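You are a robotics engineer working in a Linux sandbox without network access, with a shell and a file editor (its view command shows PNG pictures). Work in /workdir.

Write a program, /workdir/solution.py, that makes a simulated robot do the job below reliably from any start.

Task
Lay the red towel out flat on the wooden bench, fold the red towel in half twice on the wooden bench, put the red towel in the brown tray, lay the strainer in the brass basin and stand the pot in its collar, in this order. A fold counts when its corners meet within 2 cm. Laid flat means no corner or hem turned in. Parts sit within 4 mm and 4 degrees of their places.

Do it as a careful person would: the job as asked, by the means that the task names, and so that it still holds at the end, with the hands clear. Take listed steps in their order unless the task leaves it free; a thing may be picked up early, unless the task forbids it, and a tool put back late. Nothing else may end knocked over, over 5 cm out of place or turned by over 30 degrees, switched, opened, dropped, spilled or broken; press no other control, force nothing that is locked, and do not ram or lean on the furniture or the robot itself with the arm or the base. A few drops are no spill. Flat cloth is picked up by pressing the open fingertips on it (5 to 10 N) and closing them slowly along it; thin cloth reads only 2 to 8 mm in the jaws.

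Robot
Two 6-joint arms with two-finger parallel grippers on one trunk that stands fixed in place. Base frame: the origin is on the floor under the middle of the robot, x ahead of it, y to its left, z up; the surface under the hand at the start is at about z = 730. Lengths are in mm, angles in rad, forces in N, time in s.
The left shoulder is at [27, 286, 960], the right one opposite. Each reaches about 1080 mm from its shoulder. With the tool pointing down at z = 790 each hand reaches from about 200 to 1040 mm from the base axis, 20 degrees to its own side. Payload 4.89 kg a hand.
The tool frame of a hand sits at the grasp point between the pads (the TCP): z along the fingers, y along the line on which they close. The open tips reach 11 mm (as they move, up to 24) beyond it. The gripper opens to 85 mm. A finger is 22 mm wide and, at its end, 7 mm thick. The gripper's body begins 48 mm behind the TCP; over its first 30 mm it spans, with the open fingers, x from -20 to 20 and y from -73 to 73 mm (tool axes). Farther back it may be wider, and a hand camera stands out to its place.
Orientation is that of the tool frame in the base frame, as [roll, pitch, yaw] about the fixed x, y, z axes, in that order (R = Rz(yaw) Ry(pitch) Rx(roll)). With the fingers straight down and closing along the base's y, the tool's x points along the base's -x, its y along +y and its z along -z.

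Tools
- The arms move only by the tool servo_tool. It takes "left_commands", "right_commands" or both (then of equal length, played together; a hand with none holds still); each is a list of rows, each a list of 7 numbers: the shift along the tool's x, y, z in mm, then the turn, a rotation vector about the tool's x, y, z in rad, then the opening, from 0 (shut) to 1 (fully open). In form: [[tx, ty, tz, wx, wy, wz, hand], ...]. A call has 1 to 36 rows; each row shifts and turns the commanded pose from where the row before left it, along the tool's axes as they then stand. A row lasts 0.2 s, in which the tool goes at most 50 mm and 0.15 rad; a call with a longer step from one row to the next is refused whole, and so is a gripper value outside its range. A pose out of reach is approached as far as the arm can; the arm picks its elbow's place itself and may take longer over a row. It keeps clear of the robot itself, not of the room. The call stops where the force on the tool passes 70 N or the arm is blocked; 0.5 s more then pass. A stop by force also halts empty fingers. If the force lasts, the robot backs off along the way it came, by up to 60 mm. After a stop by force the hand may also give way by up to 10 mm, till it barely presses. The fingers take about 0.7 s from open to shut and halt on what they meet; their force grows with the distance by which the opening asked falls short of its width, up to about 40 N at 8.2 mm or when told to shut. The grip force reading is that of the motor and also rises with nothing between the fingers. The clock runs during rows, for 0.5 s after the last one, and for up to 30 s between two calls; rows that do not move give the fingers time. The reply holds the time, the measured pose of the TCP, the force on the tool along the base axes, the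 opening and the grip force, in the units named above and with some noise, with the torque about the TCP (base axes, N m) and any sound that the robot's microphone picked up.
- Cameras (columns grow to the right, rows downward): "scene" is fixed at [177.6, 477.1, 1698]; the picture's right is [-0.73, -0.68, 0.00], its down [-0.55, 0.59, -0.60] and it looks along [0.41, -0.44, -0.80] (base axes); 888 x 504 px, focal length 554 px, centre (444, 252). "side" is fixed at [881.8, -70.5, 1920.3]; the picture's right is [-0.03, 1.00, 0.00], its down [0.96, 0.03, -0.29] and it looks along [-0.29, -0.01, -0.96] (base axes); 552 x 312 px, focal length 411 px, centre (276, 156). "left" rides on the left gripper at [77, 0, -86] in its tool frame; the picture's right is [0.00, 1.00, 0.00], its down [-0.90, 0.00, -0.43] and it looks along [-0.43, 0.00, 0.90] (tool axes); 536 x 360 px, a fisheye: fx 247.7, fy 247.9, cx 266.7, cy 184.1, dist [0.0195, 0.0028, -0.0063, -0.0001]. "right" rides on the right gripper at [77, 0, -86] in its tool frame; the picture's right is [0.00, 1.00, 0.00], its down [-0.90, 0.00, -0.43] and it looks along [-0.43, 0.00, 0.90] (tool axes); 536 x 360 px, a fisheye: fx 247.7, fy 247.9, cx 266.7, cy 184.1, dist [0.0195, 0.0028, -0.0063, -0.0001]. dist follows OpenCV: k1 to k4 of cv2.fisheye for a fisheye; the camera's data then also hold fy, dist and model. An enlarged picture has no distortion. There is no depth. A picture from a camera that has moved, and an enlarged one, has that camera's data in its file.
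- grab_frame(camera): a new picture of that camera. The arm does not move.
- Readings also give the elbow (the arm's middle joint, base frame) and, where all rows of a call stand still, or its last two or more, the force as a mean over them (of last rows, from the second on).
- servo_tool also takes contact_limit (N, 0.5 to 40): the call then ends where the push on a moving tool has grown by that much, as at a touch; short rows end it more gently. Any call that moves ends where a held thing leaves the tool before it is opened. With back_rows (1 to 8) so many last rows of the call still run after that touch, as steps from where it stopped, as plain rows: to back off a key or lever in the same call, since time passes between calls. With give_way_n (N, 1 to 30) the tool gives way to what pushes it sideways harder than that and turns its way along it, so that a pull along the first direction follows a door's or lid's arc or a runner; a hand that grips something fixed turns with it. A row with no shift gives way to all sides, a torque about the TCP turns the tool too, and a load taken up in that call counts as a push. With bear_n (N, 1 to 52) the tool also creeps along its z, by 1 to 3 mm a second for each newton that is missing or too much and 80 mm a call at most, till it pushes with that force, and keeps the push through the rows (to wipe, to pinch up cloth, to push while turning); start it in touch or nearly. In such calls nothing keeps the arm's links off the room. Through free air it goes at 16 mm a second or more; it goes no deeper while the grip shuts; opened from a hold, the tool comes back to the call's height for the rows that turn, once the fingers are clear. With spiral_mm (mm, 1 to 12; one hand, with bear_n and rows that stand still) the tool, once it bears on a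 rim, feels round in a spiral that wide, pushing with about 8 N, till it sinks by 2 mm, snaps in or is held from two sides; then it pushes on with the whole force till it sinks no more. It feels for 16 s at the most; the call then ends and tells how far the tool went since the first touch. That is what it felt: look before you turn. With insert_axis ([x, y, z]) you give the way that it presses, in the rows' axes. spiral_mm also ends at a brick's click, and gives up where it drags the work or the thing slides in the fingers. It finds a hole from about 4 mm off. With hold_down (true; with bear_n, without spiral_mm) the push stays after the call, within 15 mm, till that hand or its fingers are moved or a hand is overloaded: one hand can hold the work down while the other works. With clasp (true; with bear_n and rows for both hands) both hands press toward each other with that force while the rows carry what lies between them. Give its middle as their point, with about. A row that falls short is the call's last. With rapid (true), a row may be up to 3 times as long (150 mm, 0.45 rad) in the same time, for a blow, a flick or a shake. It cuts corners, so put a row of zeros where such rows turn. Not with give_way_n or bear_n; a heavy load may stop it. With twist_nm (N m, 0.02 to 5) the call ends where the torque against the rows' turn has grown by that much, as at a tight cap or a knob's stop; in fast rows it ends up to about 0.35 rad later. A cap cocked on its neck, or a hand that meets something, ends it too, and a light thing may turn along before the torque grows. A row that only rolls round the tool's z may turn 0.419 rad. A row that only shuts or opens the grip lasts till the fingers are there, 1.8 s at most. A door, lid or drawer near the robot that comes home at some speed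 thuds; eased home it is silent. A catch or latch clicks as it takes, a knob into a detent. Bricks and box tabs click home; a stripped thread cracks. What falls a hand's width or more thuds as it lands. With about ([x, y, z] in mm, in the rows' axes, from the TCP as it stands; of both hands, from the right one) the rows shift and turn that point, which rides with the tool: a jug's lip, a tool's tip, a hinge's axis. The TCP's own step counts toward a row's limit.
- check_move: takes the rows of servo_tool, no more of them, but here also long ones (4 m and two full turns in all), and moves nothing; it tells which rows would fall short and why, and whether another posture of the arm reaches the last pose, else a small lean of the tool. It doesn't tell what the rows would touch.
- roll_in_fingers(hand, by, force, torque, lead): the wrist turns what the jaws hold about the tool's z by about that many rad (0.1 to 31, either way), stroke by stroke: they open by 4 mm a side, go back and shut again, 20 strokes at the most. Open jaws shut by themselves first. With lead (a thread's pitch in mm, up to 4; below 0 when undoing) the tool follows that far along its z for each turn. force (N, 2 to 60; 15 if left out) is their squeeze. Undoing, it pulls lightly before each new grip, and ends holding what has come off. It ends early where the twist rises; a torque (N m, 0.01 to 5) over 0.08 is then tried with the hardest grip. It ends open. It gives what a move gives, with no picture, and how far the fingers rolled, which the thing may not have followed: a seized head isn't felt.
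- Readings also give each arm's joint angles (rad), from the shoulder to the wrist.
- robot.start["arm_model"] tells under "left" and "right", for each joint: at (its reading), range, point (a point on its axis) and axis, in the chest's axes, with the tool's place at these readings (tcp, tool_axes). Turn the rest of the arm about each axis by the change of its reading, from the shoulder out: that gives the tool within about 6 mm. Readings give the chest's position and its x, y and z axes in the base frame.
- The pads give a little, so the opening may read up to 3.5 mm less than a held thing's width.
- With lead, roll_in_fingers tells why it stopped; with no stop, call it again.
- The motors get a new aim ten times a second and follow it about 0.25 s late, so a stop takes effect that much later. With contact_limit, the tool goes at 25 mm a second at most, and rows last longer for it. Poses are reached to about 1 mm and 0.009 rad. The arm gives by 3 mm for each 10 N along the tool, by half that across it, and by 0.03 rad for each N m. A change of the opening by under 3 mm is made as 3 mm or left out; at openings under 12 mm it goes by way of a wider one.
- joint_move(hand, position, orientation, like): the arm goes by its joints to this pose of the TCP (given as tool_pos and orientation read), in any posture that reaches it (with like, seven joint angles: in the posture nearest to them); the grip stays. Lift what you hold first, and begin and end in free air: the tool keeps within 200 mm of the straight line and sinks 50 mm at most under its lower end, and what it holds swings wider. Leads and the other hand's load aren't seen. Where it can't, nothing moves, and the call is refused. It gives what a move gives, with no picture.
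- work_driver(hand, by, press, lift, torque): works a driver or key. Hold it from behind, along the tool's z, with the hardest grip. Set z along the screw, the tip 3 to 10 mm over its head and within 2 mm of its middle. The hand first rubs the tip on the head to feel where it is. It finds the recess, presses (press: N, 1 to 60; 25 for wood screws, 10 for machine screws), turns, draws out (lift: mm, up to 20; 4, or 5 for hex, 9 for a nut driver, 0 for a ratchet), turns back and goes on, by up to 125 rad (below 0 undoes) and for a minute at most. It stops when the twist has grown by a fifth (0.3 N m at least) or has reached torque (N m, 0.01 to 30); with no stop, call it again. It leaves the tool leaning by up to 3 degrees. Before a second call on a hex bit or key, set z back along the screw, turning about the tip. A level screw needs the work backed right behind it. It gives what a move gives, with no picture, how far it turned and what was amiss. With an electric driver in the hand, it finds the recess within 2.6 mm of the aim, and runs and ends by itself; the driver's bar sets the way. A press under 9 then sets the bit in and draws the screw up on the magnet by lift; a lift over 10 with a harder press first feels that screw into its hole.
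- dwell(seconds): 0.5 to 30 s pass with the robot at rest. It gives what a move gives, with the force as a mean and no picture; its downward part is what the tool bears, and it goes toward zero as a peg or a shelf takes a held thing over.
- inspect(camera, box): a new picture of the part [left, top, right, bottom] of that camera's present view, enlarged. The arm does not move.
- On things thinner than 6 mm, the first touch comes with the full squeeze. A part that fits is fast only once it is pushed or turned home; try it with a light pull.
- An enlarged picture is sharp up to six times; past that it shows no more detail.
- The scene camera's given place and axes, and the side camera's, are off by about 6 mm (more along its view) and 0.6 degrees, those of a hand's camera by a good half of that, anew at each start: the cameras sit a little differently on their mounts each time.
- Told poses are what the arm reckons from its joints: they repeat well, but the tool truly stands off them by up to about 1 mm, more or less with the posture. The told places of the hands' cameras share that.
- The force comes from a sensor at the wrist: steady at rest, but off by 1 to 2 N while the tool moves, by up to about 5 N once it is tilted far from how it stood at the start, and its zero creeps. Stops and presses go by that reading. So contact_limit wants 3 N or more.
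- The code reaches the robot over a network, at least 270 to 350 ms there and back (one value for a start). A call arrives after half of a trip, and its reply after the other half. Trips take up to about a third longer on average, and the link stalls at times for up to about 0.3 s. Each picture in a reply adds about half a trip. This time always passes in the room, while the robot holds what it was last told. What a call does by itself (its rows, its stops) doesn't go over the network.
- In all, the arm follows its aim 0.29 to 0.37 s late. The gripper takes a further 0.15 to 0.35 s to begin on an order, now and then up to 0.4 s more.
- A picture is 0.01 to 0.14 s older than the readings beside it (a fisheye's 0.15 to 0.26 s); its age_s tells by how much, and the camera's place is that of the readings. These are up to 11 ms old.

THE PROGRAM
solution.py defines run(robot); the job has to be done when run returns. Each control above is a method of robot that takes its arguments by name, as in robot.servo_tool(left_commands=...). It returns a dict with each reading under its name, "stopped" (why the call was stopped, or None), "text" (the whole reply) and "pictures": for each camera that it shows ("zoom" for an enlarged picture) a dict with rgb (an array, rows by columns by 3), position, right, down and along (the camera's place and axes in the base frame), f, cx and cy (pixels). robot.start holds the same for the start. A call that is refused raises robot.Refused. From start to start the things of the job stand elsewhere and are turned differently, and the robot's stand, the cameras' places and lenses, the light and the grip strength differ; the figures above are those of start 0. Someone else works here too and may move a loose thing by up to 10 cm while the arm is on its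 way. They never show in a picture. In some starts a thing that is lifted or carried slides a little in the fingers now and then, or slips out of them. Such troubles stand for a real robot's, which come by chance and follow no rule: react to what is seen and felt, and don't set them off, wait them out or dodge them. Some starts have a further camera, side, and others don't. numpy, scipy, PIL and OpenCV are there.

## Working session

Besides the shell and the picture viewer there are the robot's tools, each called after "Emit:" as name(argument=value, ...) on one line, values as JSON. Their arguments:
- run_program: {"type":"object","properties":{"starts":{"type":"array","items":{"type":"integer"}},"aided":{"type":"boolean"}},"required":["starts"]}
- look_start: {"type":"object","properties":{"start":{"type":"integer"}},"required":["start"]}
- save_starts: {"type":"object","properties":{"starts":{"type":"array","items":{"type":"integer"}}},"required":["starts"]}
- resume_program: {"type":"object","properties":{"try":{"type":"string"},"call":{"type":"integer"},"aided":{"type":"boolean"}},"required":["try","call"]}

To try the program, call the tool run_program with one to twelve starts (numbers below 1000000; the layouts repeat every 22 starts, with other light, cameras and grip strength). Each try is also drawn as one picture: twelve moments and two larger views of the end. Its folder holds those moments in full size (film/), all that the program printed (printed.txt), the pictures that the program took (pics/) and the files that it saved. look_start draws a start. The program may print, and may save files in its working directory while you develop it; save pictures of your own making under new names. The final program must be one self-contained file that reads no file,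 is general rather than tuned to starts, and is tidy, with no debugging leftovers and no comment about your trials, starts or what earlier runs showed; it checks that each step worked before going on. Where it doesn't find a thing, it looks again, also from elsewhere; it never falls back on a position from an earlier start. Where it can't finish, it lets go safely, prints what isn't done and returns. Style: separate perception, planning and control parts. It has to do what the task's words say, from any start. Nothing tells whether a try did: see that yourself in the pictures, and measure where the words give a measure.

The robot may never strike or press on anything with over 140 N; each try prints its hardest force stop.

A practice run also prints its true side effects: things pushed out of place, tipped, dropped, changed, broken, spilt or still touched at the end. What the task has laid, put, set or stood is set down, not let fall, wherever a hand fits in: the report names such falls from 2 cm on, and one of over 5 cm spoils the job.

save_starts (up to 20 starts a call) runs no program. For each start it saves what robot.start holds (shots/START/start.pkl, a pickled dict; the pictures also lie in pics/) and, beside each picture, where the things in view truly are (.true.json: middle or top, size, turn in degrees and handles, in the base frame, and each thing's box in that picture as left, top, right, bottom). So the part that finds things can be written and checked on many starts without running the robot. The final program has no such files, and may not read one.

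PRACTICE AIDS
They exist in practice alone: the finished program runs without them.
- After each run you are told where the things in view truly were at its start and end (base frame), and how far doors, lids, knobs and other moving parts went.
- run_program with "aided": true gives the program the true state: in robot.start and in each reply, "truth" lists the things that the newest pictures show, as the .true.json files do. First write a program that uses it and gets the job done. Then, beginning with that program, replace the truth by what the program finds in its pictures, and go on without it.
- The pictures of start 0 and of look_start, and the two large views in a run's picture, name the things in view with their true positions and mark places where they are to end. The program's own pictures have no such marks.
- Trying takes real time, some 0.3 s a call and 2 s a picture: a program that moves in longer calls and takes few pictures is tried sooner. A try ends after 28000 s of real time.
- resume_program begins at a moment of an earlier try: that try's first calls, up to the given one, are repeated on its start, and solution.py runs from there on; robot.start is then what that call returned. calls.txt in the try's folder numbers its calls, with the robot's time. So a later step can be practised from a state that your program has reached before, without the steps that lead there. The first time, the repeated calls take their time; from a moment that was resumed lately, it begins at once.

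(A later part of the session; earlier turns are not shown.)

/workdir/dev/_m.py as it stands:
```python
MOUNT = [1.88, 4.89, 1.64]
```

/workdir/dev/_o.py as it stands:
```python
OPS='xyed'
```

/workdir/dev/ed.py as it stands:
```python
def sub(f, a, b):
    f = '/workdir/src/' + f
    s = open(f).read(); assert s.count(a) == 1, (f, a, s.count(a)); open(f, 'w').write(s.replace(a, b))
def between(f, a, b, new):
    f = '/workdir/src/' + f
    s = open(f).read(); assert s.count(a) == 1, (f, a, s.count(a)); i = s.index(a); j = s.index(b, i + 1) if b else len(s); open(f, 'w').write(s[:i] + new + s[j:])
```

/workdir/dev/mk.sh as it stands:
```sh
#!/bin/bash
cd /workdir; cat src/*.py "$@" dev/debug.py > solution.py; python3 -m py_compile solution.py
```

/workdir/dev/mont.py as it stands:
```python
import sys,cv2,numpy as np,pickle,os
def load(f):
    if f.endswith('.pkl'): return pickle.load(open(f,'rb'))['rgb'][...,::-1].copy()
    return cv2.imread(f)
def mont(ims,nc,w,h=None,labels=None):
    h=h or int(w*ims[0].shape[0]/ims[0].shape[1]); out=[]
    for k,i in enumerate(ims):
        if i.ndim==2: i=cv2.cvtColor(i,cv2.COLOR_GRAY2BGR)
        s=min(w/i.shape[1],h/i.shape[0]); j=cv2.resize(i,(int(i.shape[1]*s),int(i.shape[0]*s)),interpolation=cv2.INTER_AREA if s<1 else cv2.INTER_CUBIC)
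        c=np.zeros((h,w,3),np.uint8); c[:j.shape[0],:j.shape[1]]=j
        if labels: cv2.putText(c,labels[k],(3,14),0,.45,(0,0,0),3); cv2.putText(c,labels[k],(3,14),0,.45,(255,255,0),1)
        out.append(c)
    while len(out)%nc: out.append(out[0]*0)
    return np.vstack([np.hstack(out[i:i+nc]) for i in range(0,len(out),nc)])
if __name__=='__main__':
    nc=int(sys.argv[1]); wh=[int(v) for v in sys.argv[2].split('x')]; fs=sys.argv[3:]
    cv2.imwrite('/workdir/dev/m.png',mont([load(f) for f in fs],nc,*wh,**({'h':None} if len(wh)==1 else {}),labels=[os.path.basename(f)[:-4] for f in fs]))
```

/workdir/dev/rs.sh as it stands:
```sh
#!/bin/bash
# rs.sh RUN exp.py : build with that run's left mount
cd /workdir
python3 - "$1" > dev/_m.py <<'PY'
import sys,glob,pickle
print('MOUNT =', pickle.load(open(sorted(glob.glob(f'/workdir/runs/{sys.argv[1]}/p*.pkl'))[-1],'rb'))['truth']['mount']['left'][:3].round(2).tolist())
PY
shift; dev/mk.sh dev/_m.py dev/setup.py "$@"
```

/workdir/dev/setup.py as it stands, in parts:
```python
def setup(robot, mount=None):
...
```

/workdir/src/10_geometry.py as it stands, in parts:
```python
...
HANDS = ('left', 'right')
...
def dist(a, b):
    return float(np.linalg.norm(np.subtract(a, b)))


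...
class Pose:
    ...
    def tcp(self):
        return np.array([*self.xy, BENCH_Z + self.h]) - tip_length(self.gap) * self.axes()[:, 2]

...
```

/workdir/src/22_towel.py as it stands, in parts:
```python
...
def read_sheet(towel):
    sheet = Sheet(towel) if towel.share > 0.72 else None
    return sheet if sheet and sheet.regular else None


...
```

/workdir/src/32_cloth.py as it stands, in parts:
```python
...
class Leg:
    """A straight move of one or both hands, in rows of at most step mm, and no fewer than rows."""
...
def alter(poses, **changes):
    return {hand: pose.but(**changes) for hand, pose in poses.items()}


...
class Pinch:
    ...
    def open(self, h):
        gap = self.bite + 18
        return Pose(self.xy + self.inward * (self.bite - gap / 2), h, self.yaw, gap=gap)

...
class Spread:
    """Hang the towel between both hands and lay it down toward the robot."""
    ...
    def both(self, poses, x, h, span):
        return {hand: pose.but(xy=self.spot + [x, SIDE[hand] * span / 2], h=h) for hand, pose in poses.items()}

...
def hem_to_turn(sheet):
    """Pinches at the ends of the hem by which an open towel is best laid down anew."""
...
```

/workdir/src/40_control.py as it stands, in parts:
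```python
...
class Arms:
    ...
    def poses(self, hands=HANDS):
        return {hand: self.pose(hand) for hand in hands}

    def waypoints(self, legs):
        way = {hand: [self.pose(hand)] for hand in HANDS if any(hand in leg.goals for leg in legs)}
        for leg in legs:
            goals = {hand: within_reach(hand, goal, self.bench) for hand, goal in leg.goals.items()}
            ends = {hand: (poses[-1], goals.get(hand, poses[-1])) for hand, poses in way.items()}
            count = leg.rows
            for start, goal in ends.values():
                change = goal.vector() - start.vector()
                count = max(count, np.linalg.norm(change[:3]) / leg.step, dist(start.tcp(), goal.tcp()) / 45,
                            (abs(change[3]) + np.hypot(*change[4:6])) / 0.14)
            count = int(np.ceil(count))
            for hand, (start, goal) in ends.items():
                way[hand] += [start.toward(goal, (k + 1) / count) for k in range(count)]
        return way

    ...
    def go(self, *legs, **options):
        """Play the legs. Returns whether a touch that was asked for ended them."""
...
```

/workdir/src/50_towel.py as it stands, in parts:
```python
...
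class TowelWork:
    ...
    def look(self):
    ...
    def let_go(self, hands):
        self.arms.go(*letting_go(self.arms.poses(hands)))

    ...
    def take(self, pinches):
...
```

View /workdir/dev/m.png

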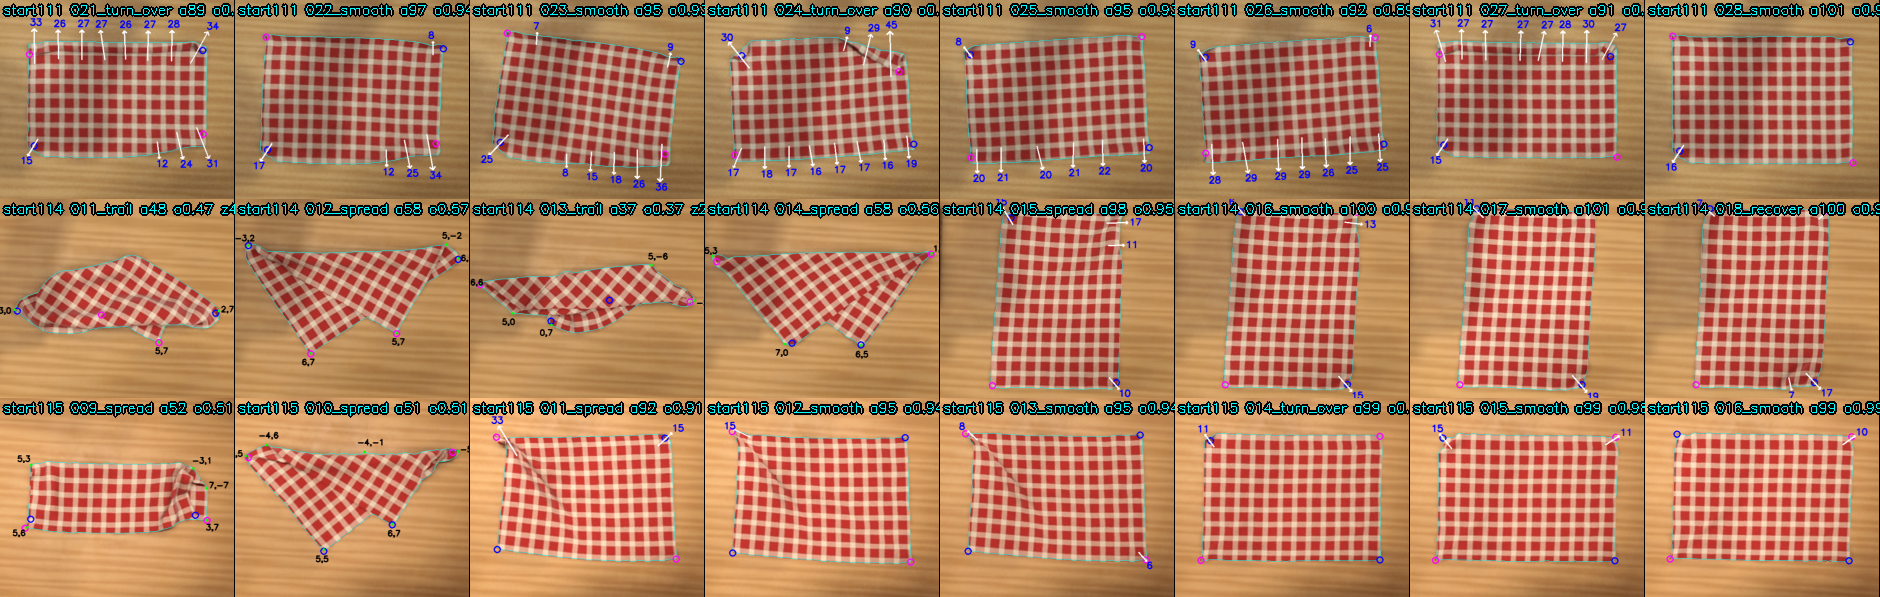

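```bash
cd /workdir && python3 - <<'EOF'
exec(open('/workdir/dev/ed.py').read())
sub('40_control.py', "dist(start.tcp(), goal.tcp()) / 45,", "dist(start.tcp(), goal.tcp()) / max(leg.step, 45),")
EOF
cat > dev/e30.py <<'EOF'
def run(robot):
    w = setup(robot, MOUNT); a = w.arms; t = w.look(); sheet = read_sheet(t)
    p = Spread(hem_to_turn(sheet), w.spot, t.middle); w.take(p.pinches)
    span = w.span(); L = 255; x = -130
    a.go(alter(a.poses(), h=90))
    if MODE == 'shallow':
        a.go(Leg(p.both(p.hanging, x + 420, L + 45, span)), Leg(p.both(p.hanging, x + 420, L + 35, span), rows=4),
             Leg(p.both(p.hanging, x + 210, L - 40, span), step=18))
    else:
        a.go(Leg(p.both(p.hanging, x + 60, L + 70, span)), Leg(p.both(p.hanging, x + 60, L + 70, span), rows=3))
        a.go(Leg(p.both(p.hanging, x + 120, L + 70, span), step=31), Leg(p.both(p.hanging, x + 330, L + 40, span), step=72), Leg(p.both(p.hanging, x + 170, L - 110, span), step=75), rapid=True)
    a.go(Leg(p.both(p.landing, x + 25, 22, span), step=30), Leg(p.both(p.landing, x, 10, span), step=20))
    w.let_go(HANDS); w.look()
EOF
echo "MODE='shallow'" > dev/_o.py; dev/rs.sh 037_start111 dev/_o.py dev/e30.py
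```

```text
(no output)
```

Emit:
resume_program(try="037_start111", call=119, aided=true)

```text
start 111: the program ran to its end; ended at 551 s after 14 calls; force stops 0; side effects: none; picture: runs/045_start111/film.png
truly, at the start (base frame, mm): red towel middle [614.0, 176.0, 750.0], its own corners [[720.0, 119.0, 731.0], [576.0, 183.0, 731.0], [566.0, 117.0, 733.0], [693.0, 232.0, 731.0]], 21% lying open; wooden bench top [728.0, -270.0, 730.0], turned 90.0 degrees; towel tray top [455.0, -458.0, 735.0], turned -96.0 degrees; brass basin middle [698.0, -500.0, 755.0], turned -78.0 degrees; brass strainer middle [824.0, -709.0, 744.0], turned -58.0 degrees; brass water pot middle [838.0, -556.0, 783.0], turned -78.0 degrees; brown tray middle [455.0, -458.0, 741.0], turned -96.0 degrees
truly, at the end (base frame, mm): red towel middle [548.0, 41.0, 732.0], its own corners [[674.0, -159.0, 731.0], [647.0, 255.0, 736.0], [477.0, 223.0, 733.0], [443.0, -144.0, 732.0]], 88% lying open; wooden bench top [728.0, -270.0, 730.0], turned 90.0 degrees; towel tray top [455.0, -458.0, 735.0], turned -96.0 degrees; brass basin middle [698.0, -500.0, 755.0], turned -78.0 degrees; brass strainer middle [824.0, -709.0, 744.0], turned -58.0 degrees; brass water pot middle [838.0, -556.0, 783.0], turned -78.0 degrees; brown tray middle [455.0, -458.0, 741.0], turned -96.0 degrees; reed mat middle [763.0, -572.0, 732.0], turned -78.0 degrees
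```

```bash
cd /workdir && echo "MODE='fling'" > dev/_o.py; dev/rs.sh 037_start111 dev/_o.py dev/e30.py
```

```text
(no output)
```

Emit:
resume_program(try="037_start111", call=119, aided=true)

```text
start 111: the program ran to its end; ended at 551 s after 15 calls; force stops 0; side effects: none; picture: runs/046_start111/film.png
truly, at the start (base frame, mm): red towel middle [614.0, 176.0, 750.0], its own corners [[720.0, 119.0, 731.0], [576.0, 183.0, 731.0], [566.0, 117.0, 733.0], [693.0, 232.0, 731.0]], 21% lying open; wooden bench top [728.0, -270.0, 730.0], turned 90.0 degrees; towel tray top [455.0, -458.0, 735.0], turned -96.0 degrees; brass basin middle [698.0, -500.0, 755.0], turned -78.0 degrees; brass strainer middle [824.0, -709.0, 744.0], turned -58.0 degrees; brass water pot middle [838.0, -556.0, 783.0], turned -78.0 degrees; brown tray middle [455.0, -458.0, 741.0], turned -96.0 degrees
truly, at the end (base frame, mm): red towel middle [549.0, 41.0, 732.0], its own corners [[705.0, -157.0, 731.0], [675.0, 258.0, 731.0], [474.0, 223.0, 734.0], [442.0, -144.0, 732.0]], 94% lying open; wooden bench top [728.0, -270.0, 730.0], turned 90.0 degrees; towel tray top [455.0, -458.0, 735.0], turned -96.0 degrees; brass basin middle [698.0, -500.0, 755.0], turned -78.0 degrees; brass strainer middle [824.0, -709.0, 744.0], turned -58.0 degrees; brass water pot middle [838.0, -556.0, 783.0], turned -78.0 degrees; brown tray middle [455.0, -458.0, 741.0], turned -96.0 degrees; reed mat middle [763.0, -572.0, 732.0], turned -78.0 degrees
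```

```bash
cd /workdir; python3 dev/show.py 3 400 runs/045_*/p*look.pkl runs/046_*/p002*look.pkl
```

```text
(no output)
```

View /workdir/dev/m.png

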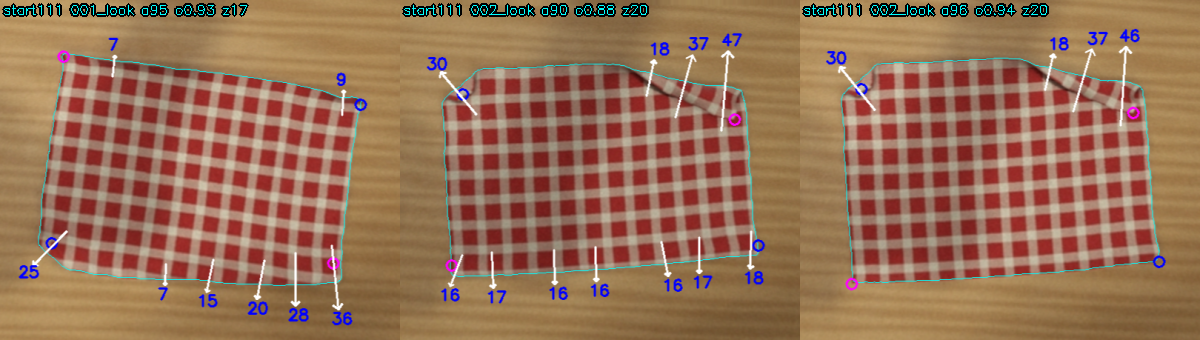

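```bash
cd /workdir && wc -l src/* && cat src/10_geometry.py src/20_maps.py src/22_towel.py
```

```text
  118 src/10_geometry.py
   98 src/20_maps.py
   49 src/21_bench.py
  187 src/22_towel.py
  168 src/24_brass.py
   81 src/30_reach.py
  241 src/32_cloth.py
   85 src/34_stack.py
   98 src/40_control.py
   31 src/42_eyes.py
   47 src/44_scene.py
  164 src/50_towel.py
  153 src/60_brass.py
    9 src/70_run.py
 1529 total
"""Lay the towel flat, fold it twice, put it in the tray, then stack the basin, strainer and pot.

The parts, in order: geometry, perception, planning, control, the job.
Lengths are in mm and angles in rad; a height named h is counted from the bench top.
"""
from dataclasses import dataclass, replace
from functools import partial
from itertools import combinations, permutations, product

import cv2
import numpy as np
from scipy import ndimage, optimize
from scipy.spatial.transform import Rotation

BENCH_Z = 730.0
BENCH_SIZE = np.array([820.0, 1220.0])
LONG, SHORT = 400.0, 300.0

HANDS = ('left', 'right')
SIDE = {'left': 1, 'right': -1}
OTHER = {'left': 'right', 'right': 'left'}
FULL_GAP = 85.0
CAMERA_IN_TOOL = np.array([77.0, 0.0, -86.0])
TOOL_DOWN = np.diag([-1.0, 1.0, -1.0])


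class Trouble(Exception):
    """A step did not go as planned."""


# ---------------------------------------------------------------------------
# Geometry
# ---------------------------------------------------------------------------

def unit(v):
    v = np.asarray(v, float)
    return v / np.maximum(np.linalg.norm(v, axis=-1, keepdims=True), 1e-9)


def dist(a, b):
    return float(np.linalg.norm(np.subtract(a, b)))


def perp(v):
    return np.array([-v[1], v[0]])


def heading(v):
    return float(np.arctan2(v[1], v[0]))


def direction(angle):
    return np.stack([np.cos(angle), np.sin(angle)], -1)


def wrap(angle, period=2 * np.pi):
    return (angle + period / 2) % period - period / 2


def facing(v, toward):
    """v or its opposite, whichever agrees with toward."""
    return v if v @ toward >= 0 else -v


def swing(lean):
    """The rotation that swings a hanging axis toward the level vector lean, by its length."""
    return Rotation.from_rotvec([lean[1], -lean[0], 0]).as_matrix()


def tip_length(gap):
    """How far the fingertips reach beyond the tool's centre point at this opening."""
    return float(np.interp(gap, [20, 30, 40, 50, 60, 70, 85], [24, 23.2, 22.3, 20.8, 18.7, 16.1, 10.8]))


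@dataclass(frozen=True)
class Pose:
    """A hand, placed by the point between its fingertips. At yaw 0 it closes along y."""
    xy: np.ndarray
    h: float
    yaw: float = 0.0
    lean: tuple = (0.0, 0.0)
    gap: float = FULL_GAP
    squeeze: bool = False

    def but(self, **changes):
        return replace(self, **changes)

    def vector(self):
        return np.array([*self.xy, self.h, self.yaw, *self.lean, self.gap], float)

    def toward(self, goal, share):
        v = self.vector() + share * (goal.vector() - self.vector())
        return Pose(v[:2], v[2], v[3], v[4:6], v[6], goal.squeeze)

    def axes(self):
        return swing(self.lean) @ Rotation.from_euler('z', self.yaw).as_matrix() @ TOOL_DOWN

    def with_axes(self, axes):
        lean = unit(axes[:2, 2]) * np.arccos(np.clip(-axes[2, 2], -1, 1))
        yaw = heading((swing(-lean) @ axes @ TOOL_DOWN)[:2, 0])
        return self.but(yaw=self.yaw + wrap(yaw - self.yaw), lean=lean)

    def tipped(self, lean):
        return self.with_axes(swing(lean) @ self.axes())

    def shifted(self, by):
        return self.but(xy=self.xy + by[:2], h=self.h + by[2])

    def backed(self, by):
        return self.shifted(-by * self.axes()[:, 2])

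    def tcp(self):
        return np.array([*self.xy, BENCH_Z + self.h]) - tip_length(self.gap) * self.axes()[:, 2]

    def camera(self):
        return self.tcp() + self.axes() @ CAMERA_IN_TOOL


# ---------------------------------------------------------------------------
# Perception: pictures and maps
# ---------------------------------------------------------------------------

def project(picture, points):
    """Column and row of base-frame points in a picture."""
    ray = np.asarray(points, float) - picture['position']
    x, y, z = (ray @ picture[axis] for axis in ('right', 'down', 'along'))
    if picture.get('model') == 'fisheye':
        radius = np.hypot(x, y) + 1e-9
        angle = np.arctan2(radius, z)
        scale = angle * np.polyval([*picture['dist'][::-1], 1], np.minimum(angle, 1.5) ** 2) / radius
    else:
        scale = 1 / np.maximum(z, 1e-3)
    return np.stack([picture['cx'] + picture['f'] * scale * x,
                     picture['cy'] + picture.get('fy', picture['f']) * scale * y], -1)


def remounted(picture, mount):
    """The picture with its camera shifted and turned, both in the camera's own axes."""
    axes = np.array([picture['right'], picture['down'], picture['along']]).T
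    right, down, along = (axes @ Rotation.from_rotvec(mount[3:]).as_matrix()).T
    return dict(picture, position=picture['position'] + axes @ mount[:3], right=right, down=down, along=along)


def clear_of_fingers(picture, pose):
    """The pixels of a hand camera's picture that its own gripper does not hide."""
    clear = np.ones(picture['rgb'].shape[:2], np.uint8)
    pad, tip = pose.gap / 2, tip_length(pose.gap)
    for box in (((-14, pad - 3, tip + 3), (14, pad + 11, tip - 22)),
                ((-16, pad - 3, tip - 16), (16, pad + 20, tip - 45)),
                ((-23, pad - 9, tip - 38), (23, pad + 36, -45)),
                ((-23, 0, -45), (23, 75, -60))):
        points = np.stack(np.meshgrid(*np.linspace(*box, 4).T), -1).reshape(-1, 3)
        for side in (1, -1):
            pixels = project(picture, pose.tcp() + points * [1, side, 1] @ pose.axes().T)
            cv2.fillConvexPoly(clear, cv2.convexHull(np.clip(pixels, -2e4, 2e4).astype(np.int32)), 0)
    return clear


def sees(picture, pixels):
    clear = picture.get('clear', np.ones(picture['rgb'].shape[:2], np.uint8))
    return ndimage.map_coordinates(clear, np.moveaxis(pixels[..., ::-1], -1, 0), order=0) > 0


def circle(xy, radius, h=0.0, count=16):
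    return at_height(xy + radius * direction(np.linspace(0, 2 * np.pi, count, endpoint=False)), h)


def at_height(xy, h):
    xy = np.asarray(xy, float)
    return np.concatenate([xy, np.full_like(xy[..., :1], BENCH_Z + h)], -1)


def colour_layers(rgb, blur=1.0):
    """Brightness, redness and yellowness as logarithms, so that the light only shifts them."""
    log = np.log(cv2.GaussianBlur(rgb.astype(np.float32), (0, 0), blur) + 4)
    return log[..., 1], log[..., 0] - log[..., 1], log[..., 1] - log[..., 2]


class Map:
    """A picture redrawn as a level plane at height h: rows run along x, columns along y."""

    def __init__(self, picture, low, high, res=1.0, h=2.0):
        self.low, self.res = np.array(low, float), res
        self.xy = np.stack(np.meshgrid(*(np.arange(a, b, res) for a, b in zip(low, high)), indexing='ij'), -1)
        pixel = project(picture, at_height(self.xy, h)).astype(np.float32)
        self.seen = sees(picture, pixel)
        self.rgb = cv2.remap(picture['rgb'], pixel, None, cv2.INTER_LINEAR, borderMode=cv2.BORDER_REPLICATE)
        self.light, self.red, self.yellow = colour_layers(self.rgb)

    def place(self, cell):
        return self.low + np.asarray(cell, float) * self.res

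    def sample(self, layer, xy):
        cell = np.moveaxis((np.asarray(xy) - self.low) / self.res, -1, 0)
        return ndimage.map_coordinates(layer, cell, order=1, mode='nearest')

    def morph(self, mask, operation, radius):
        size = 2 * int(round(radius / self.res)) + 1
        disc = cv2.getStructuringElement(cv2.MORPH_ELLIPSE, (size, size))
        return cv2.morphologyEx(mask.astype(np.uint8), operation, disc) > 0

    def wood(self):
        """Brightness, redness and yellowness of the bench top, which fills most of the map."""
        bare = self.seen & (self.yellow > np.percentile(self.yellow[self.seen], 75) - 0.1)
        return [np.median(layer[bare]) for layer in (self.light, self.red, self.yellow)]

    def best_match(self, mask, clearance):
        """How well, up to 1, and where a shape fits the mask. clearance tells how far points are outside it."""
        steps = np.arange(-200, 201, self.res)
        outside = clearance(np.stack(np.meshgrid(steps, steps, indexing='ij'), -1))
        body, rim, round_it = outside < 0, abs(outside + 6) < 6, abs(outside - 7) < 6
        kernel = 0.25 * body / body.sum() + 0.25 * rim / rim.sum() - 0.5 * round_it / round_it.sum()
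        score = cv2.filter2D((2 * mask.astype(np.float32) - 1) * self.seen, -1, kernel, borderType=cv2.BORDER_CONSTANT)
        return score.max(), self.place(np.unravel_index(np.argmax(score), score.shape))


# ---------------------------------------------------------------------------
# Perception: the towel
# ---------------------------------------------------------------------------

def towel_mask(view):
    """The red checks and the pale stripes round them, or None where there are none."""
    light, red, yellow = view.wood()
    checks = view.morph(view.seen & (view.red > red + 0.42) & (view.yellow < yellow - 0.17), cv2.MORPH_OPEN, 2)
    stripes = view.morph(checks, cv2.MORPH_CLOSE, 12) & ~checks
    if checks.sum() * view.res ** 2 < 1000 or not stripes.any():
        return None
    unlike_wood = yellow - view.yellow + 0.3 * np.maximum(view.red - red - 0.1, 0)
    lit = view.light + view.red > light + red - 1.2
    mask = (unlike_wood > 0.6 * np.median(unlike_wood[stripes])) & lit & view.seen
    mask = checks | (mask & view.morph(checks, cv2.MORPH_DILATE, 24))
    mask = view.morph(view.morph(mask, cv2.MORPH_OPEN, 1), cv2.MORPH_CLOSE, 2)
    labels, count = ndimage.label(view.morph(ndimage.binary_fill_holes(mask), cv2.MORPH_OPEN, 2))
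    return labels == 1 + np.argmax(ndimage.sum(checks, labels, range(1, count + 1)))


@dataclass(eq=False)
class Tip:
    """A point of the outline that juts out. hems: how well each of its sides follows the weave."""
    index: int
    xy: np.ndarray
    sides: np.ndarray
    hems: np.ndarray

    @property
    def inward(self):
        return unit(self.sides.sum(0))

    @property
    def angle(self):
        return float(np.arccos(np.clip(self.sides[0] @ self.sides[1], -1, 1)))

    @property
    def cornerness(self):
        return float(self.hems.mean() * np.exp(-((self.angle - np.pi / 2) / 0.45) ** 2))


class Towel:
    """The towel as seen from above. The outline has a point for each mm."""

    def __init__(self, view, mask):
        self.view, self.mask = view, mask
        self.share = mask.sum() * view.res ** 2 / (LONG * SHORT)
        self.middle = view.xy[mask].mean(0)
        self.whole = not (mask & ~ndimage.binary_erosion(view.seen, iterations=3, border_value=1)).any()
        rings = cv2.findContours(mask.astype(np.uint8), cv2.RETR_EXTERNAL, cv2.CHAIN_APPROX_NONE)[0]
        ring = ndimage.gaussian_filter1d(view.place(max(rings, key=len)[:, 0, ::-1]), 1.5, axis=0, mode='wrap')
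        ring = np.vstack([ring, ring[:1]])
        run = np.r_[0, np.cumsum(np.linalg.norm(np.diff(ring, axis=0), axis=1))]
        self.outline = np.stack([np.interp(np.arange(0, run[-1]), run, axis) for axis in ring.T], 1)
        along_x, along_y = np.gradient(view.red)
        slope = (along_x + 1j * along_y) * view.morph(mask, cv2.MORPH_ERODE, 3)
        self.contrast = np.abs(slope) ** 2
        self.weave = self.contrast * np.exp(4j * np.angle(slope))
        self.tips = self.find_tips()

    def follows_weave(self, points, way):
        """1 where the checks at these points run along way or across it, -1 where on the bias."""
        weave = self.view.sample(self.weave, points).sum() / (self.view.sample(self.contrast, points).sum() + 1e-9)
        return float((weave * np.exp(-4j * heading(way))).real)

    def axes(self):
        """The two ways in which the checks run, the one nearer to x first."""
        return direction(np.angle(self.weave.sum()) / 4 + np.array([0, np.pi / 2]))

    def corners(self):
        """Where the sides of an oblong outline meet, by [low or high end] of each of the axes."""
        axes, corners = self.axes(), np.zeros((2, 2, 2))
        for ends in np.ndindex(2, 2):
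            outward = axes * (2 * np.array(ends)[:, None] - 1)
            points = self.outline @ outward.T
            inside = points[np.argmax(points.sum(1))] - points
            sides = [(inside[:, 1 - k] >= inside[:, k]) & (inside[:, 1 - k] < 50) for k in (0, 1)]
            corners[ends] = [np.median(points[side, k]) for k, side in enumerate(sides)] @ outward
        return corners

    def find_tips(self):
        ring = self.outline @ [1, 1j]
        bend = np.mean([np.angle((np.roll(ring, -k) - ring) * np.conj(ring - np.roll(ring, k))) for k in (12, 28)], 0)
        tips = []
        for index in np.flatnonzero((bend == ndimage.maximum_filter1d(bend, 41, mode='wrap')) & (bend > 0.5)):
            sides, hems = [], []
            for sign in (-1, 1):
                points = self.outline[(index + sign * np.arange(5, 40)) % len(ring)]
                way = unit(points[-8:].mean(0) - points[:8].mean(0))
                sides.append(way)
                hems.append(self.follows_weave(points[:, None] + np.outer(np.arange(4, 18), sign * perp(way)), way))
            tips.append(Tip(index, self.outline[index], np.array(sides), np.array(hems)))
        return tips


@dataclass
class Flap:
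    """A place of the outline beyond which depth mm of cloth are missing: turned in, over or under."""
    xy: np.ndarray
    outward: np.ndarray
    depth: float
    corner: bool = False


class Sheet:
    """A towel that lies mostly open. Counting its checks tells which part of the cloth each outline point is."""
    CHECK = 33.5
    CHECKS = np.array([8.82, 12.32])
    HEM_PHASE = np.array([0.28, 0.19])

    def __init__(self, towel):
        self.towel = towel
        counted = sorted(((*self.count_checks(way), way) for way in towel.axes()), key=lambda item: np.ptp(item[0]))
        counts, regular, self.axes = map(np.array, zip(*counted))
        self.size = self.CHECKS * self.CHECK
        self.cloth = self.CHECK * np.stack(list(map(self.from_hem, counts, self.CHECKS, self.HEM_PHASE)), 1)
        self.regular = regular.min() > 0.33 and all(np.ptp(self.cloth, axis=0) < self.size + 35)
        self.flaps = self.find_flaps()
        self.missing = sum(flap.depth for flap in self.flaps)
        self.worst = max((flap.depth for flap in self.flaps), default=0.0)

    def count_checks(self, way):
        """The running number of checks along way at each outline point, and how regular they are."""
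        towel, view, turn = self.towel, self.towel.view, 2j * np.pi
        xy, red, inner = (layer[::3, ::3] for layer in (view.xy, view.red, view.morph(towel.mask, cv2.MORPH_ERODE, 22)))
        red = (red - red[inner].mean()) * inner
        x, y = np.moveaxis((xy - towel.middle) / 200, -1, 0)
        warps = np.stack([x ** i * y ** j for i in range(4) for j in range(4 - i)][1:], -1)
        count = xy @ way / self.CHECK
        wave = ndimage.gaussian_filter(red * np.exp(-turn * count), 5) * inner
        steps = np.concatenate([(np.roll(wave, 1, axis) * wave.conj())[inner] for axis in (0, 1)])
        terms = np.concatenate([(np.roll(warps, 1, axis) - warps)[inner] for axis in (0, 1)])
        fit = np.linalg.lstsq(terms * abs(steps)[:, None], np.angle(steps) * abs(steps), rcond=None)[0]
        count += warps @ fit / (2 * np.pi)
        wave = red * np.exp(-turn * count)
        count += (np.angle(wave.sum()) + np.angle(ndimage.gaussian_filter(wave, 7) / wave.sum())) / (2 * np.pi)
        cells = (towel.outline - view.low).T / (3 * view.res)
        return ndimage.map_coordinates(count, cells, order=1, mode='nearest'), abs(wave.sum()) / abs(red).sum()

    @staticmethod
    def from_hem(counts, total, phase):
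        """The counts from the place where the first hem must be, whichever way round the pattern lies."""
        hems = (np.floor(counts.min()) + np.arange(-5, 4)[:, None] + [phase, -(phase + total) % 1]).reshape(-1, 1)
        beyond = np.maximum(hems - counts, counts - hems - total)
        on_hem = np.maximum((abs(beyond) < 0.07).sum(1) - 60, 0)
        off_centre = abs(hems[:, 0] + total / 2 - counts.mean())
        return counts - hems[np.argmax(on_hem - (beyond > 0.12).sum(1) - off_centre)]

    def corners(self):
        """Where the corners are if they lie flat, by [low or high end] of the short and the long hems."""
        corners, scale = np.zeros((2, 2, 2)), np.array([SHORT, LONG]) / self.size
        for ends in np.ndindex(2, 2):
            to_go = (self.size * ends - self.cloth) * scale
            near = np.linalg.norm(to_go, axis=1) < 90
            corners[ends] = np.median((self.towel.outline + to_go @ self.axes)[near], 0)
        return corners

    def flap_at(self, place):
        """The cloth that is missing between the outline and this place on the towel's rim."""
        nearest = np.argmin(np.linalg.norm(self.cloth - place, axis=1))
        depth = -cv2.pointPolygonTest(self.cloth.astype(np.float32), tuple(map(float, place)), True)
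        normal = np.trunc(2.001 * (place / self.size - 0.5))
        outward = unit(max(depth, 0) * unit(place - self.cloth[nearest]) + 6 * normal)
        rounding = 2.0 if normal.all() else 0.0
        return Flap(self.towel.outline[nearest], outward @ self.axes, depth - rounding, normal.all())

    def find_flaps(self):
        corners = self.size * [[0, 0], [0, 1], [1, 1], [1, 0], [0, 0]]
        rim = np.vstack([np.linspace(a, b, 30, endpoint=False) for a, b in zip(corners, corners[1:])])
        flaps = []
        for flap in sorted(map(self.flap_at, rim), key=lambda flap: -flap.depth):
            if flap.depth > 6 and all(dist(flap.xy, other.xy) > max(45, other.depth) for other in flaps):
                flaps.append(flap)
        return flaps


def read_sheet(towel):
    sheet = Sheet(towel) if towel.share > 0.72 else None
    return sheet if sheet and sheet.regular else None


def find_towel(picture, bench, res=1.0):
    view = Map(picture, bench.low + 3, bench.high - 3, res)
    mask = towel_mask(view) if view.seen.any() else None
    return None if mask is None else Towel(view, mask)
```

```bash
cd /workdir && cat src/30_reach.py src/32_cloth.py
```

```text
# ---------------------------------------------------------------------------
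# Planning: reach
# ---------------------------------------------------------------------------

def arm_base(hand):
    return np.array([60.0, 420.0 * SIDE[hand], 960.0])


def wrist_frame(hand, pose):
    """The wrist as seen from the arm's base, the way the arm points, and the wrist's middle axis."""
    along = pose.axes()[:, 2]
    wrist = pose.tcp() - 242 * along - arm_base(hand)
    out = direction(heading(wrist) + SIDE[hand] * np.arcsin(min(1.0, 134 / np.hypot(*wrist[:2]))))
    return wrist, out, unit(np.cross(along, [*perp(out), 0]))


def wrist_place(hand, pose):
    """How far out and how far up from the shoulder the forearm must end for this pose."""
    wrist, out, middle_axis = wrist_frame(hand, pose)
    end = wrist - 100 * middle_axis
    return end[:2] @ out, end[2]


def wrist_roll(hand, pose):
    """The angle of the arm's last joint."""
    _, out, middle_axis = wrist_frame(hand, pose)
    x, y, _ = middle_axis @ pose.axes()
    rough = pose.yaw - heading(out)
    return rough + wrap(np.arctan2(-y, -x) - rough)


def stretch(hand, pose):
    return float(np.hypot(*wrist_place(hand, pose)))


def overreach(hand, pose):
    """1 where the pose is too far for the arm, -1 where it is too near, else 0."""
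    return int(stretch(hand, pose) > 805) - int(wrist_place(hand, pose)[0] < 170)


def meets_shelf(pose, bench):
    """Whether the wrist would be as high and as far back as the shelf over the bench."""
    wrist = pose.tcp() - 242 * pose.axes()[:, 2]
    return bench is not None and wrist[2] > BENCH_Z + 610 and wrist[0] > bench.low[0] + 485


def within_reach(hand, pose, bench):
    """The same fingertip place, with the hand leant as little as brings it into reach."""
    out = unit(pose.xy - arm_base(hand)[:2])
    for _ in range(25):
        excess = int(meets_shelf(pose, bench)) or overreach(hand, pose)
        if not excess:
            break
        pose = pose.tipped(0.05 * excess * out)
    roll = wrist_roll(hand, pose)
    return pose.but(yaw=pose.yaw + np.clip(roll, -2.9, 2.9) - roll)


def easy_yaw(hand, xy):
    """The yaw at which the wrist's last joint is in the middle of its range."""
    out = xy - arm_base(hand)[:2]
    return heading(out) + SIDE[hand] * 134 / np.linalg.norm(out)


def yaw_for(closing, near=0.0):
    """The yaw nearest to near at which the fingers close along this line."""
    return near + wrap(heading(closing) - np.pi / 2 - near, np.pi)


def untwisted(hand, poses):
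    """The poses of one grip, all turned by the same half turns, so that the last joint has most room."""
    choices = [[pose.but(yaw=pose.yaw + turns * np.pi) for pose in poses] for turns in range(-2, 3)]
    return min(choices, key=lambda choice: max(abs(wrist_roll(hand, pose)) for pose in choice))


def eye_pose(xy, height, yaw=0.0, slant=0.0, lean=-0.12):
    """A pose whose camera is this high and sees xy that far ahead of straight down, past the fingers."""
    pose = Pose(np.zeros(2), 0.0, yaw, lean * direction(yaw))
    return pose.shifted(at_height(xy - height * np.tan(slant) * direction(yaw), height) - pose.camera())


# ---------------------------------------------------------------------------
# Planning: the towel
# ---------------------------------------------------------------------------

TRAIL = 0.6
DIAGONAL = 425.0


@dataclass
class Leg:
    """A straight move of one or both hands, in rows of at most step mm, and no fewer than rows."""
    goals: dict
    step: float = 44.0
    rows: int = 1


def alter(poses, **changes):
    return {hand: pose.but(**changes) for hand, pose in poses.items()}


@dataclass(frozen=True)
class Pinch:
    """One finger stands on the cloth, bite mm inward of xy; the other sweeps the edge up to it."""
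    xy: np.ndarray
    inward: np.ndarray
    bite: float = 32.0
    yaw: float = 0.0

    def turned(self, near):
        return replace(self, yaw=yaw_for(self.inward, near))

    def open(self, h):
        gap = self.bite + 18
        return Pose(self.xy + self.inward * (self.bite - gap / 2), h, self.yaw, gap=gap)

    def shut(self, h):
        return Pose(self.xy + self.inward * self.bite, h, self.yaw, gap=0.0)


def letting_go(poses):
    poses = alter(poses, gap=24.0)
    return [Leg(poses, rows=3), Leg({hand: pose.backed(70) for hand, pose in poses.items()})]


def work_spot(bench, tray, parts):
    """Where both hands reach the open towel, well to the left of everything else."""
    taken = max(tray.xy[1] + tray.SIZE[1] / 2, *(part.xy[1] + part.radius for part in parts))
    return np.array([max(bench.low[0] + 230, 580), min(max(taken + 290, 40), bench.high[1] - 240)])


def best_hem(towel):
    """The two tips most likely to be the ends of one hem, a long one if possible, or None."""
    ends = far_ends(towel)
    axis = ends[1].xy - ends[0].xy
    scores = {}
    for tip, other in permutations(towel.tips, 2):
        a, b = tip.xy, other.xy
        if not 250 < dist(a, b) < 435:
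            continue
        band = np.linspace(a, b, 100)[:, None] + np.outer(np.arange(-25, 26, 2), perp(unit(b - a)))
        weave = towel.follows_weave(band, b - a)
        aside = abs((a - b) @ perp(unit(axis)))
        beside_diagonal = (np.linalg.norm(axis) > DIAGONAL and other in ends and aside > 125
                           and min(dist(a, end.xy) for end in ends) > 200)
        if beside_diagonal or (tip.cornerness > 0.35 and weave > 0.3):
            scores[tip, other] = (tip.cornerness + 0.7 * other.cornerness + 0.5 * weave + 0.5 * beside_diagonal
                                  - abs(dist(a, b) - LONG) / 300)
    return max(scores, key=scores.get, default=None)


def far_ends(towel):
    return max(combinations(towel.tips, 2), key=lambda pair: dist(pair[0].xy, pair[1].xy))


def trail_path(hand, spot):
    """Hang the towel from one hand and draw it out along the bench; its tail is then a corner."""
    way = np.array([0.0, SIDE[hand]])
    top = Pose(spot - 300 * way, 520, 0.0, -way, 0.0)
    return [Leg({hand: top}), Leg({hand: top}, rows=2),
            Leg({hand: top.but(xy=spot - 200 * way, h=440)}, step=30),
            Leg({hand: top.but(xy=spot + 245 * way, h=12, lean=-TRAIL * way)}, step=35)]


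class Spread:
    """Hang the towel between both hands and lay it down toward the robot."""

    def __init__(self, pinches, spot, middle):
        self.spot = spot
        turned_over = perp(unit(pinches[0].xy + pinches[1].xy - 2 * middle))
        given = dict(zip(HANDS, sorted(pinches, key=lambda pinch: -pinch.xy @ (0.2 * turned_over + [0, 1]))))
        turn = wrap(np.pi / 2 - heading(given['left'].xy - given['right'].xy))
        self.pinches, self.hanging, self.landing = {}, {}, {}
        for hand, pinch in given.items():
            link = unit(given[OTHER[hand]].xy - pinch.xy)
            twist = turn + wrap(heading(facing(perp(link), pinch.inward)) - heading(pinch.inward))
            slant = -SIDE[hand] * np.clip(np.arcsin(pinch.inward @ link), 0, 1.0)
            yaw, xy = yaw_for(pinch.inward), spot + [-120, 170 * SIDE[hand]]
            taking, self.hanging[hand], self.landing[hand] = untwisted(hand, [
                Pose(pinch.xy, 0.0, yaw), Pose(xy + [350, 0], 330, yaw + twist, (0.0, 0.8 * slant), 0.0),
                Pose(xy, 0.0, yaw + twist + slant, TRAIL * direction(slant), 0.0)])
            self.pinches[hand] = replace(pinch, yaw=taking.yaw)

    def both(self, poses, x, h, span):
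        return {hand: pose.but(xy=self.spot + [x, SIDE[hand] * span / 2], h=h) for hand, pose in poses.items()}

    def raised(self):
        span = dist(*(pinch.shut(0).xy for pinch in self.pinches.values()))
        return Leg(self.both(self.hanging, 60, 340, max(span - 30, 200)))

    def stretched(self):
        return Leg(self.both(self.hanging, 60, 340, 525), step=4)

    def laid(self, span):
        drop = np.clip(LONG * SHORT / (span + 25), 240, LONG)
        x, span = 20 - drop / 2, span - 12
        return [Leg(self.both(self.hanging, x + drop + 90, drop + 35, span)),
                Leg(self.both(self.hanging, x + drop + 10, drop - 15, span), step=25),
                Leg(self.both(self.landing, x + 25, 22, span), step=30),
                Leg(self.both(self.landing, x, 10, span), step=20)]


@dataclass
class Stroke:
    """One finger stands on the cloth; the other slides outward and back as the hand opens to these gaps."""
    stand: np.ndarray
    outward: np.ndarray
    gaps: np.ndarray

    def ends(self):
        return self.stand + np.outer([0, max(self.gaps)], self.outward)

    def legs(self, hand):
        yaw = yaw_for(self.outward, easy_yaw(hand, self.stand))

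        def at(gap, h):
            half = gap / 2 + 7
            lean = 0.35 / half + half / 4000
            return {hand: Pose(self.stand + self.outward * gap / 2, h + half * lean, yaw, self.outward * lean, gap)}

        return [Leg(at(0, 45), rows=4), Leg(at(0, 12)), Leg(at(0, -1), step=6), *(Leg(at(gap, -1)) for gap in self.gaps),
                Leg(at(self.gaps[-1], -1)), Leg(at(self.gaps[-1], 45))]


def sweeping(flap, margin=18):
    """The stroke that sweeps out a flap that lies on top."""
    return Stroke(flap.xy - flap.outward * (max(flap.depth, 24) + margin), flap.outward, np.linspace(14, 76, 10))


def easing(tip, outward):
    """The stroke that presses down a corner which has kept a curl, and arches it the other way."""
    return Stroke(tip - 54 * outward, outward, np.r_[14:51:6, 50, 50, 44:25:-6, 24])


def strokes_for(flap, again):
    curled = flap.corner and flap.depth < 24
    if curled and (again or flap.depth < 14):
        return [easing(flap.xy + flap.outward * (flap.depth + 2), flap.outward)]
    return [sweeping(flap, 16 + 8 * (again % 2))]


def hem_to_turn(sheet):
    """Pinches at the ends of the hem by which an open towel is best laid down anew."""
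    corners = [sheet.flap_at(sheet.size * ends) for ends in ((0, 0), (0, 1), (1, 1), (1, 0))]

    def cost(k):
        ends = corners[k - 1], corners[k]
        return sum(max(end.depth, 30) - end.xy[0] / 25 for end in ends) + 45 * (k % 2 == 0)

    best = min(range(4), key=cost)
    return [Pinch(end.xy, unit(unit(np.sign(sheet.axes @ (sheet.towel.middle - end.xy)) @ sheet.axes) - 0.3 * end.outward))
            for end in (corners[best - 1], corners[best])]


class Fold:
    """Carry two corners over in an arc and lay them on the two that face them."""

    def __init__(self, corners, goals, layers):
        self.pinches, self.ends, self.curls = {}, {}, []
        for k, hand in enumerate(HANDS):
            way, hem = unit(goals[k] - corners[k]), unit(corners[1 - k] - corners[k])
            if layers == 1:
                pinch, back = Pinch(corners[k], unit(hem + way), 29).turned(0.0), unit(hem - way)
                twist = wrap(heading(-back) - heading(pinch.inward))
                start, end = untwisted(hand, [pinch.shut(0), Pose(goals[k] + 27 * back, 10, pinch.yaw + twist, TRAIL * back, 0.0)])
                self.curls.append(Flap(goals[k], -back, 45))
            else:
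                pinch = Pinch(corners[k] + 10 * hem, way, 46).turned(heading(hem))
                start, end = pinch.shut(0), Pose(goals[k] + 10 * hem - 42 * way, 15, pinch.yaw, -TRAIL * way, 0.0)
                self.curls.append(Flap(goals[k] + 14 * hem, way, 52))
            self.pinches[hand], self.ends[hand] = replace(pinch, yaw=start.yaw), end

    def poses(self, share):
        poses = {}
        for hand, pinch in self.pinches.items():
            start, end = pinch.shut(0), self.ends[hand]
            pose = start.toward(end, 0.3 - 0.3 * np.cos(np.pi * share) + 0.4 * share)
            poses[hand] = pose.but(h=pose.h + 0.42 * dist(start.xy, end.xy) * np.sin(np.pi * share),
                                   lean=end.lean * max(0, 2 * share - 1))
        return poses

    def legs(self, count=12):
        return [Leg(self.poses((k + 1) / count)) for k in range(count)]

    def strain(self):
        """How far an arm must stretch; the pinch, which has to be upright, counts for more."""
        return max(stretch(hand, pose.but(lean=(0, 0))) + extra
                   for share, extra in ((0, 40), (1, 0)) for hand, pose in self.poses(share).items())


def ways_to_fold(corners, axis, layers):
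    """The four ways of halving an oblong along this axis, the easiest first."""
    ends = np.moveaxis(corners, axis, 0)
    return sorted((Fold(*ends[::first, ::left], layers) for first in (1, -1) for left in (1, -1)), key=Fold.strain)


class Stowing:
    """Lift the folded towel by the middle of its spine, and lay it in the tray with its open side first."""

    def __init__(self, spine, middle):
        self.pinch = Pinch(spine, unit(middle - spine), 36).turned(easy_yaw('right', spine) - 0.5)
        self.width = 2 * dist(middle, spine)
        self.drop = self.width - self.pinch.bite

    def pose(self, tray, back, h, lean=0.0):
        way = facing(tray.axes()[0], self.pinch.inward)
        yaw = self.pinch.yaw + wrap(heading(way) - heading(self.pinch.inward))
        return {'right': Pose(tray.xy + (self.width / 2 - back) * way, h, yaw, lean * way, 0.0)}

    def carried(self, tray):
        start, ahead, h = self.pinch.shut(0), self.drop * self.pinch.inward, self.drop + 85
        return [Leg({'right': start.but(xy=start.xy + 0.25 * ahead, h=0.6 * self.drop)}, step=15),
                Leg({'right': start.but(xy=start.xy + 0.6 * ahead, h=h)}, step=15),
                Leg(self.pose(tray, self.width / 2, h), step=25, rows=3)]

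    def laid(self, tray):
        drop = self.drop
        return [Leg(self.pose(tray, 0, drop + 75), step=20), Leg(self.pose(tray, -8, drop + 15), step=12),
                Leg(self.pose(tray, 40, drop - 7), step=10), Leg(self.pose(tray, drop - 15, 33, TRAIL), step=12),
                Leg(self.pose(tray, drop + 6, 20, TRAIL), step=8)]
```

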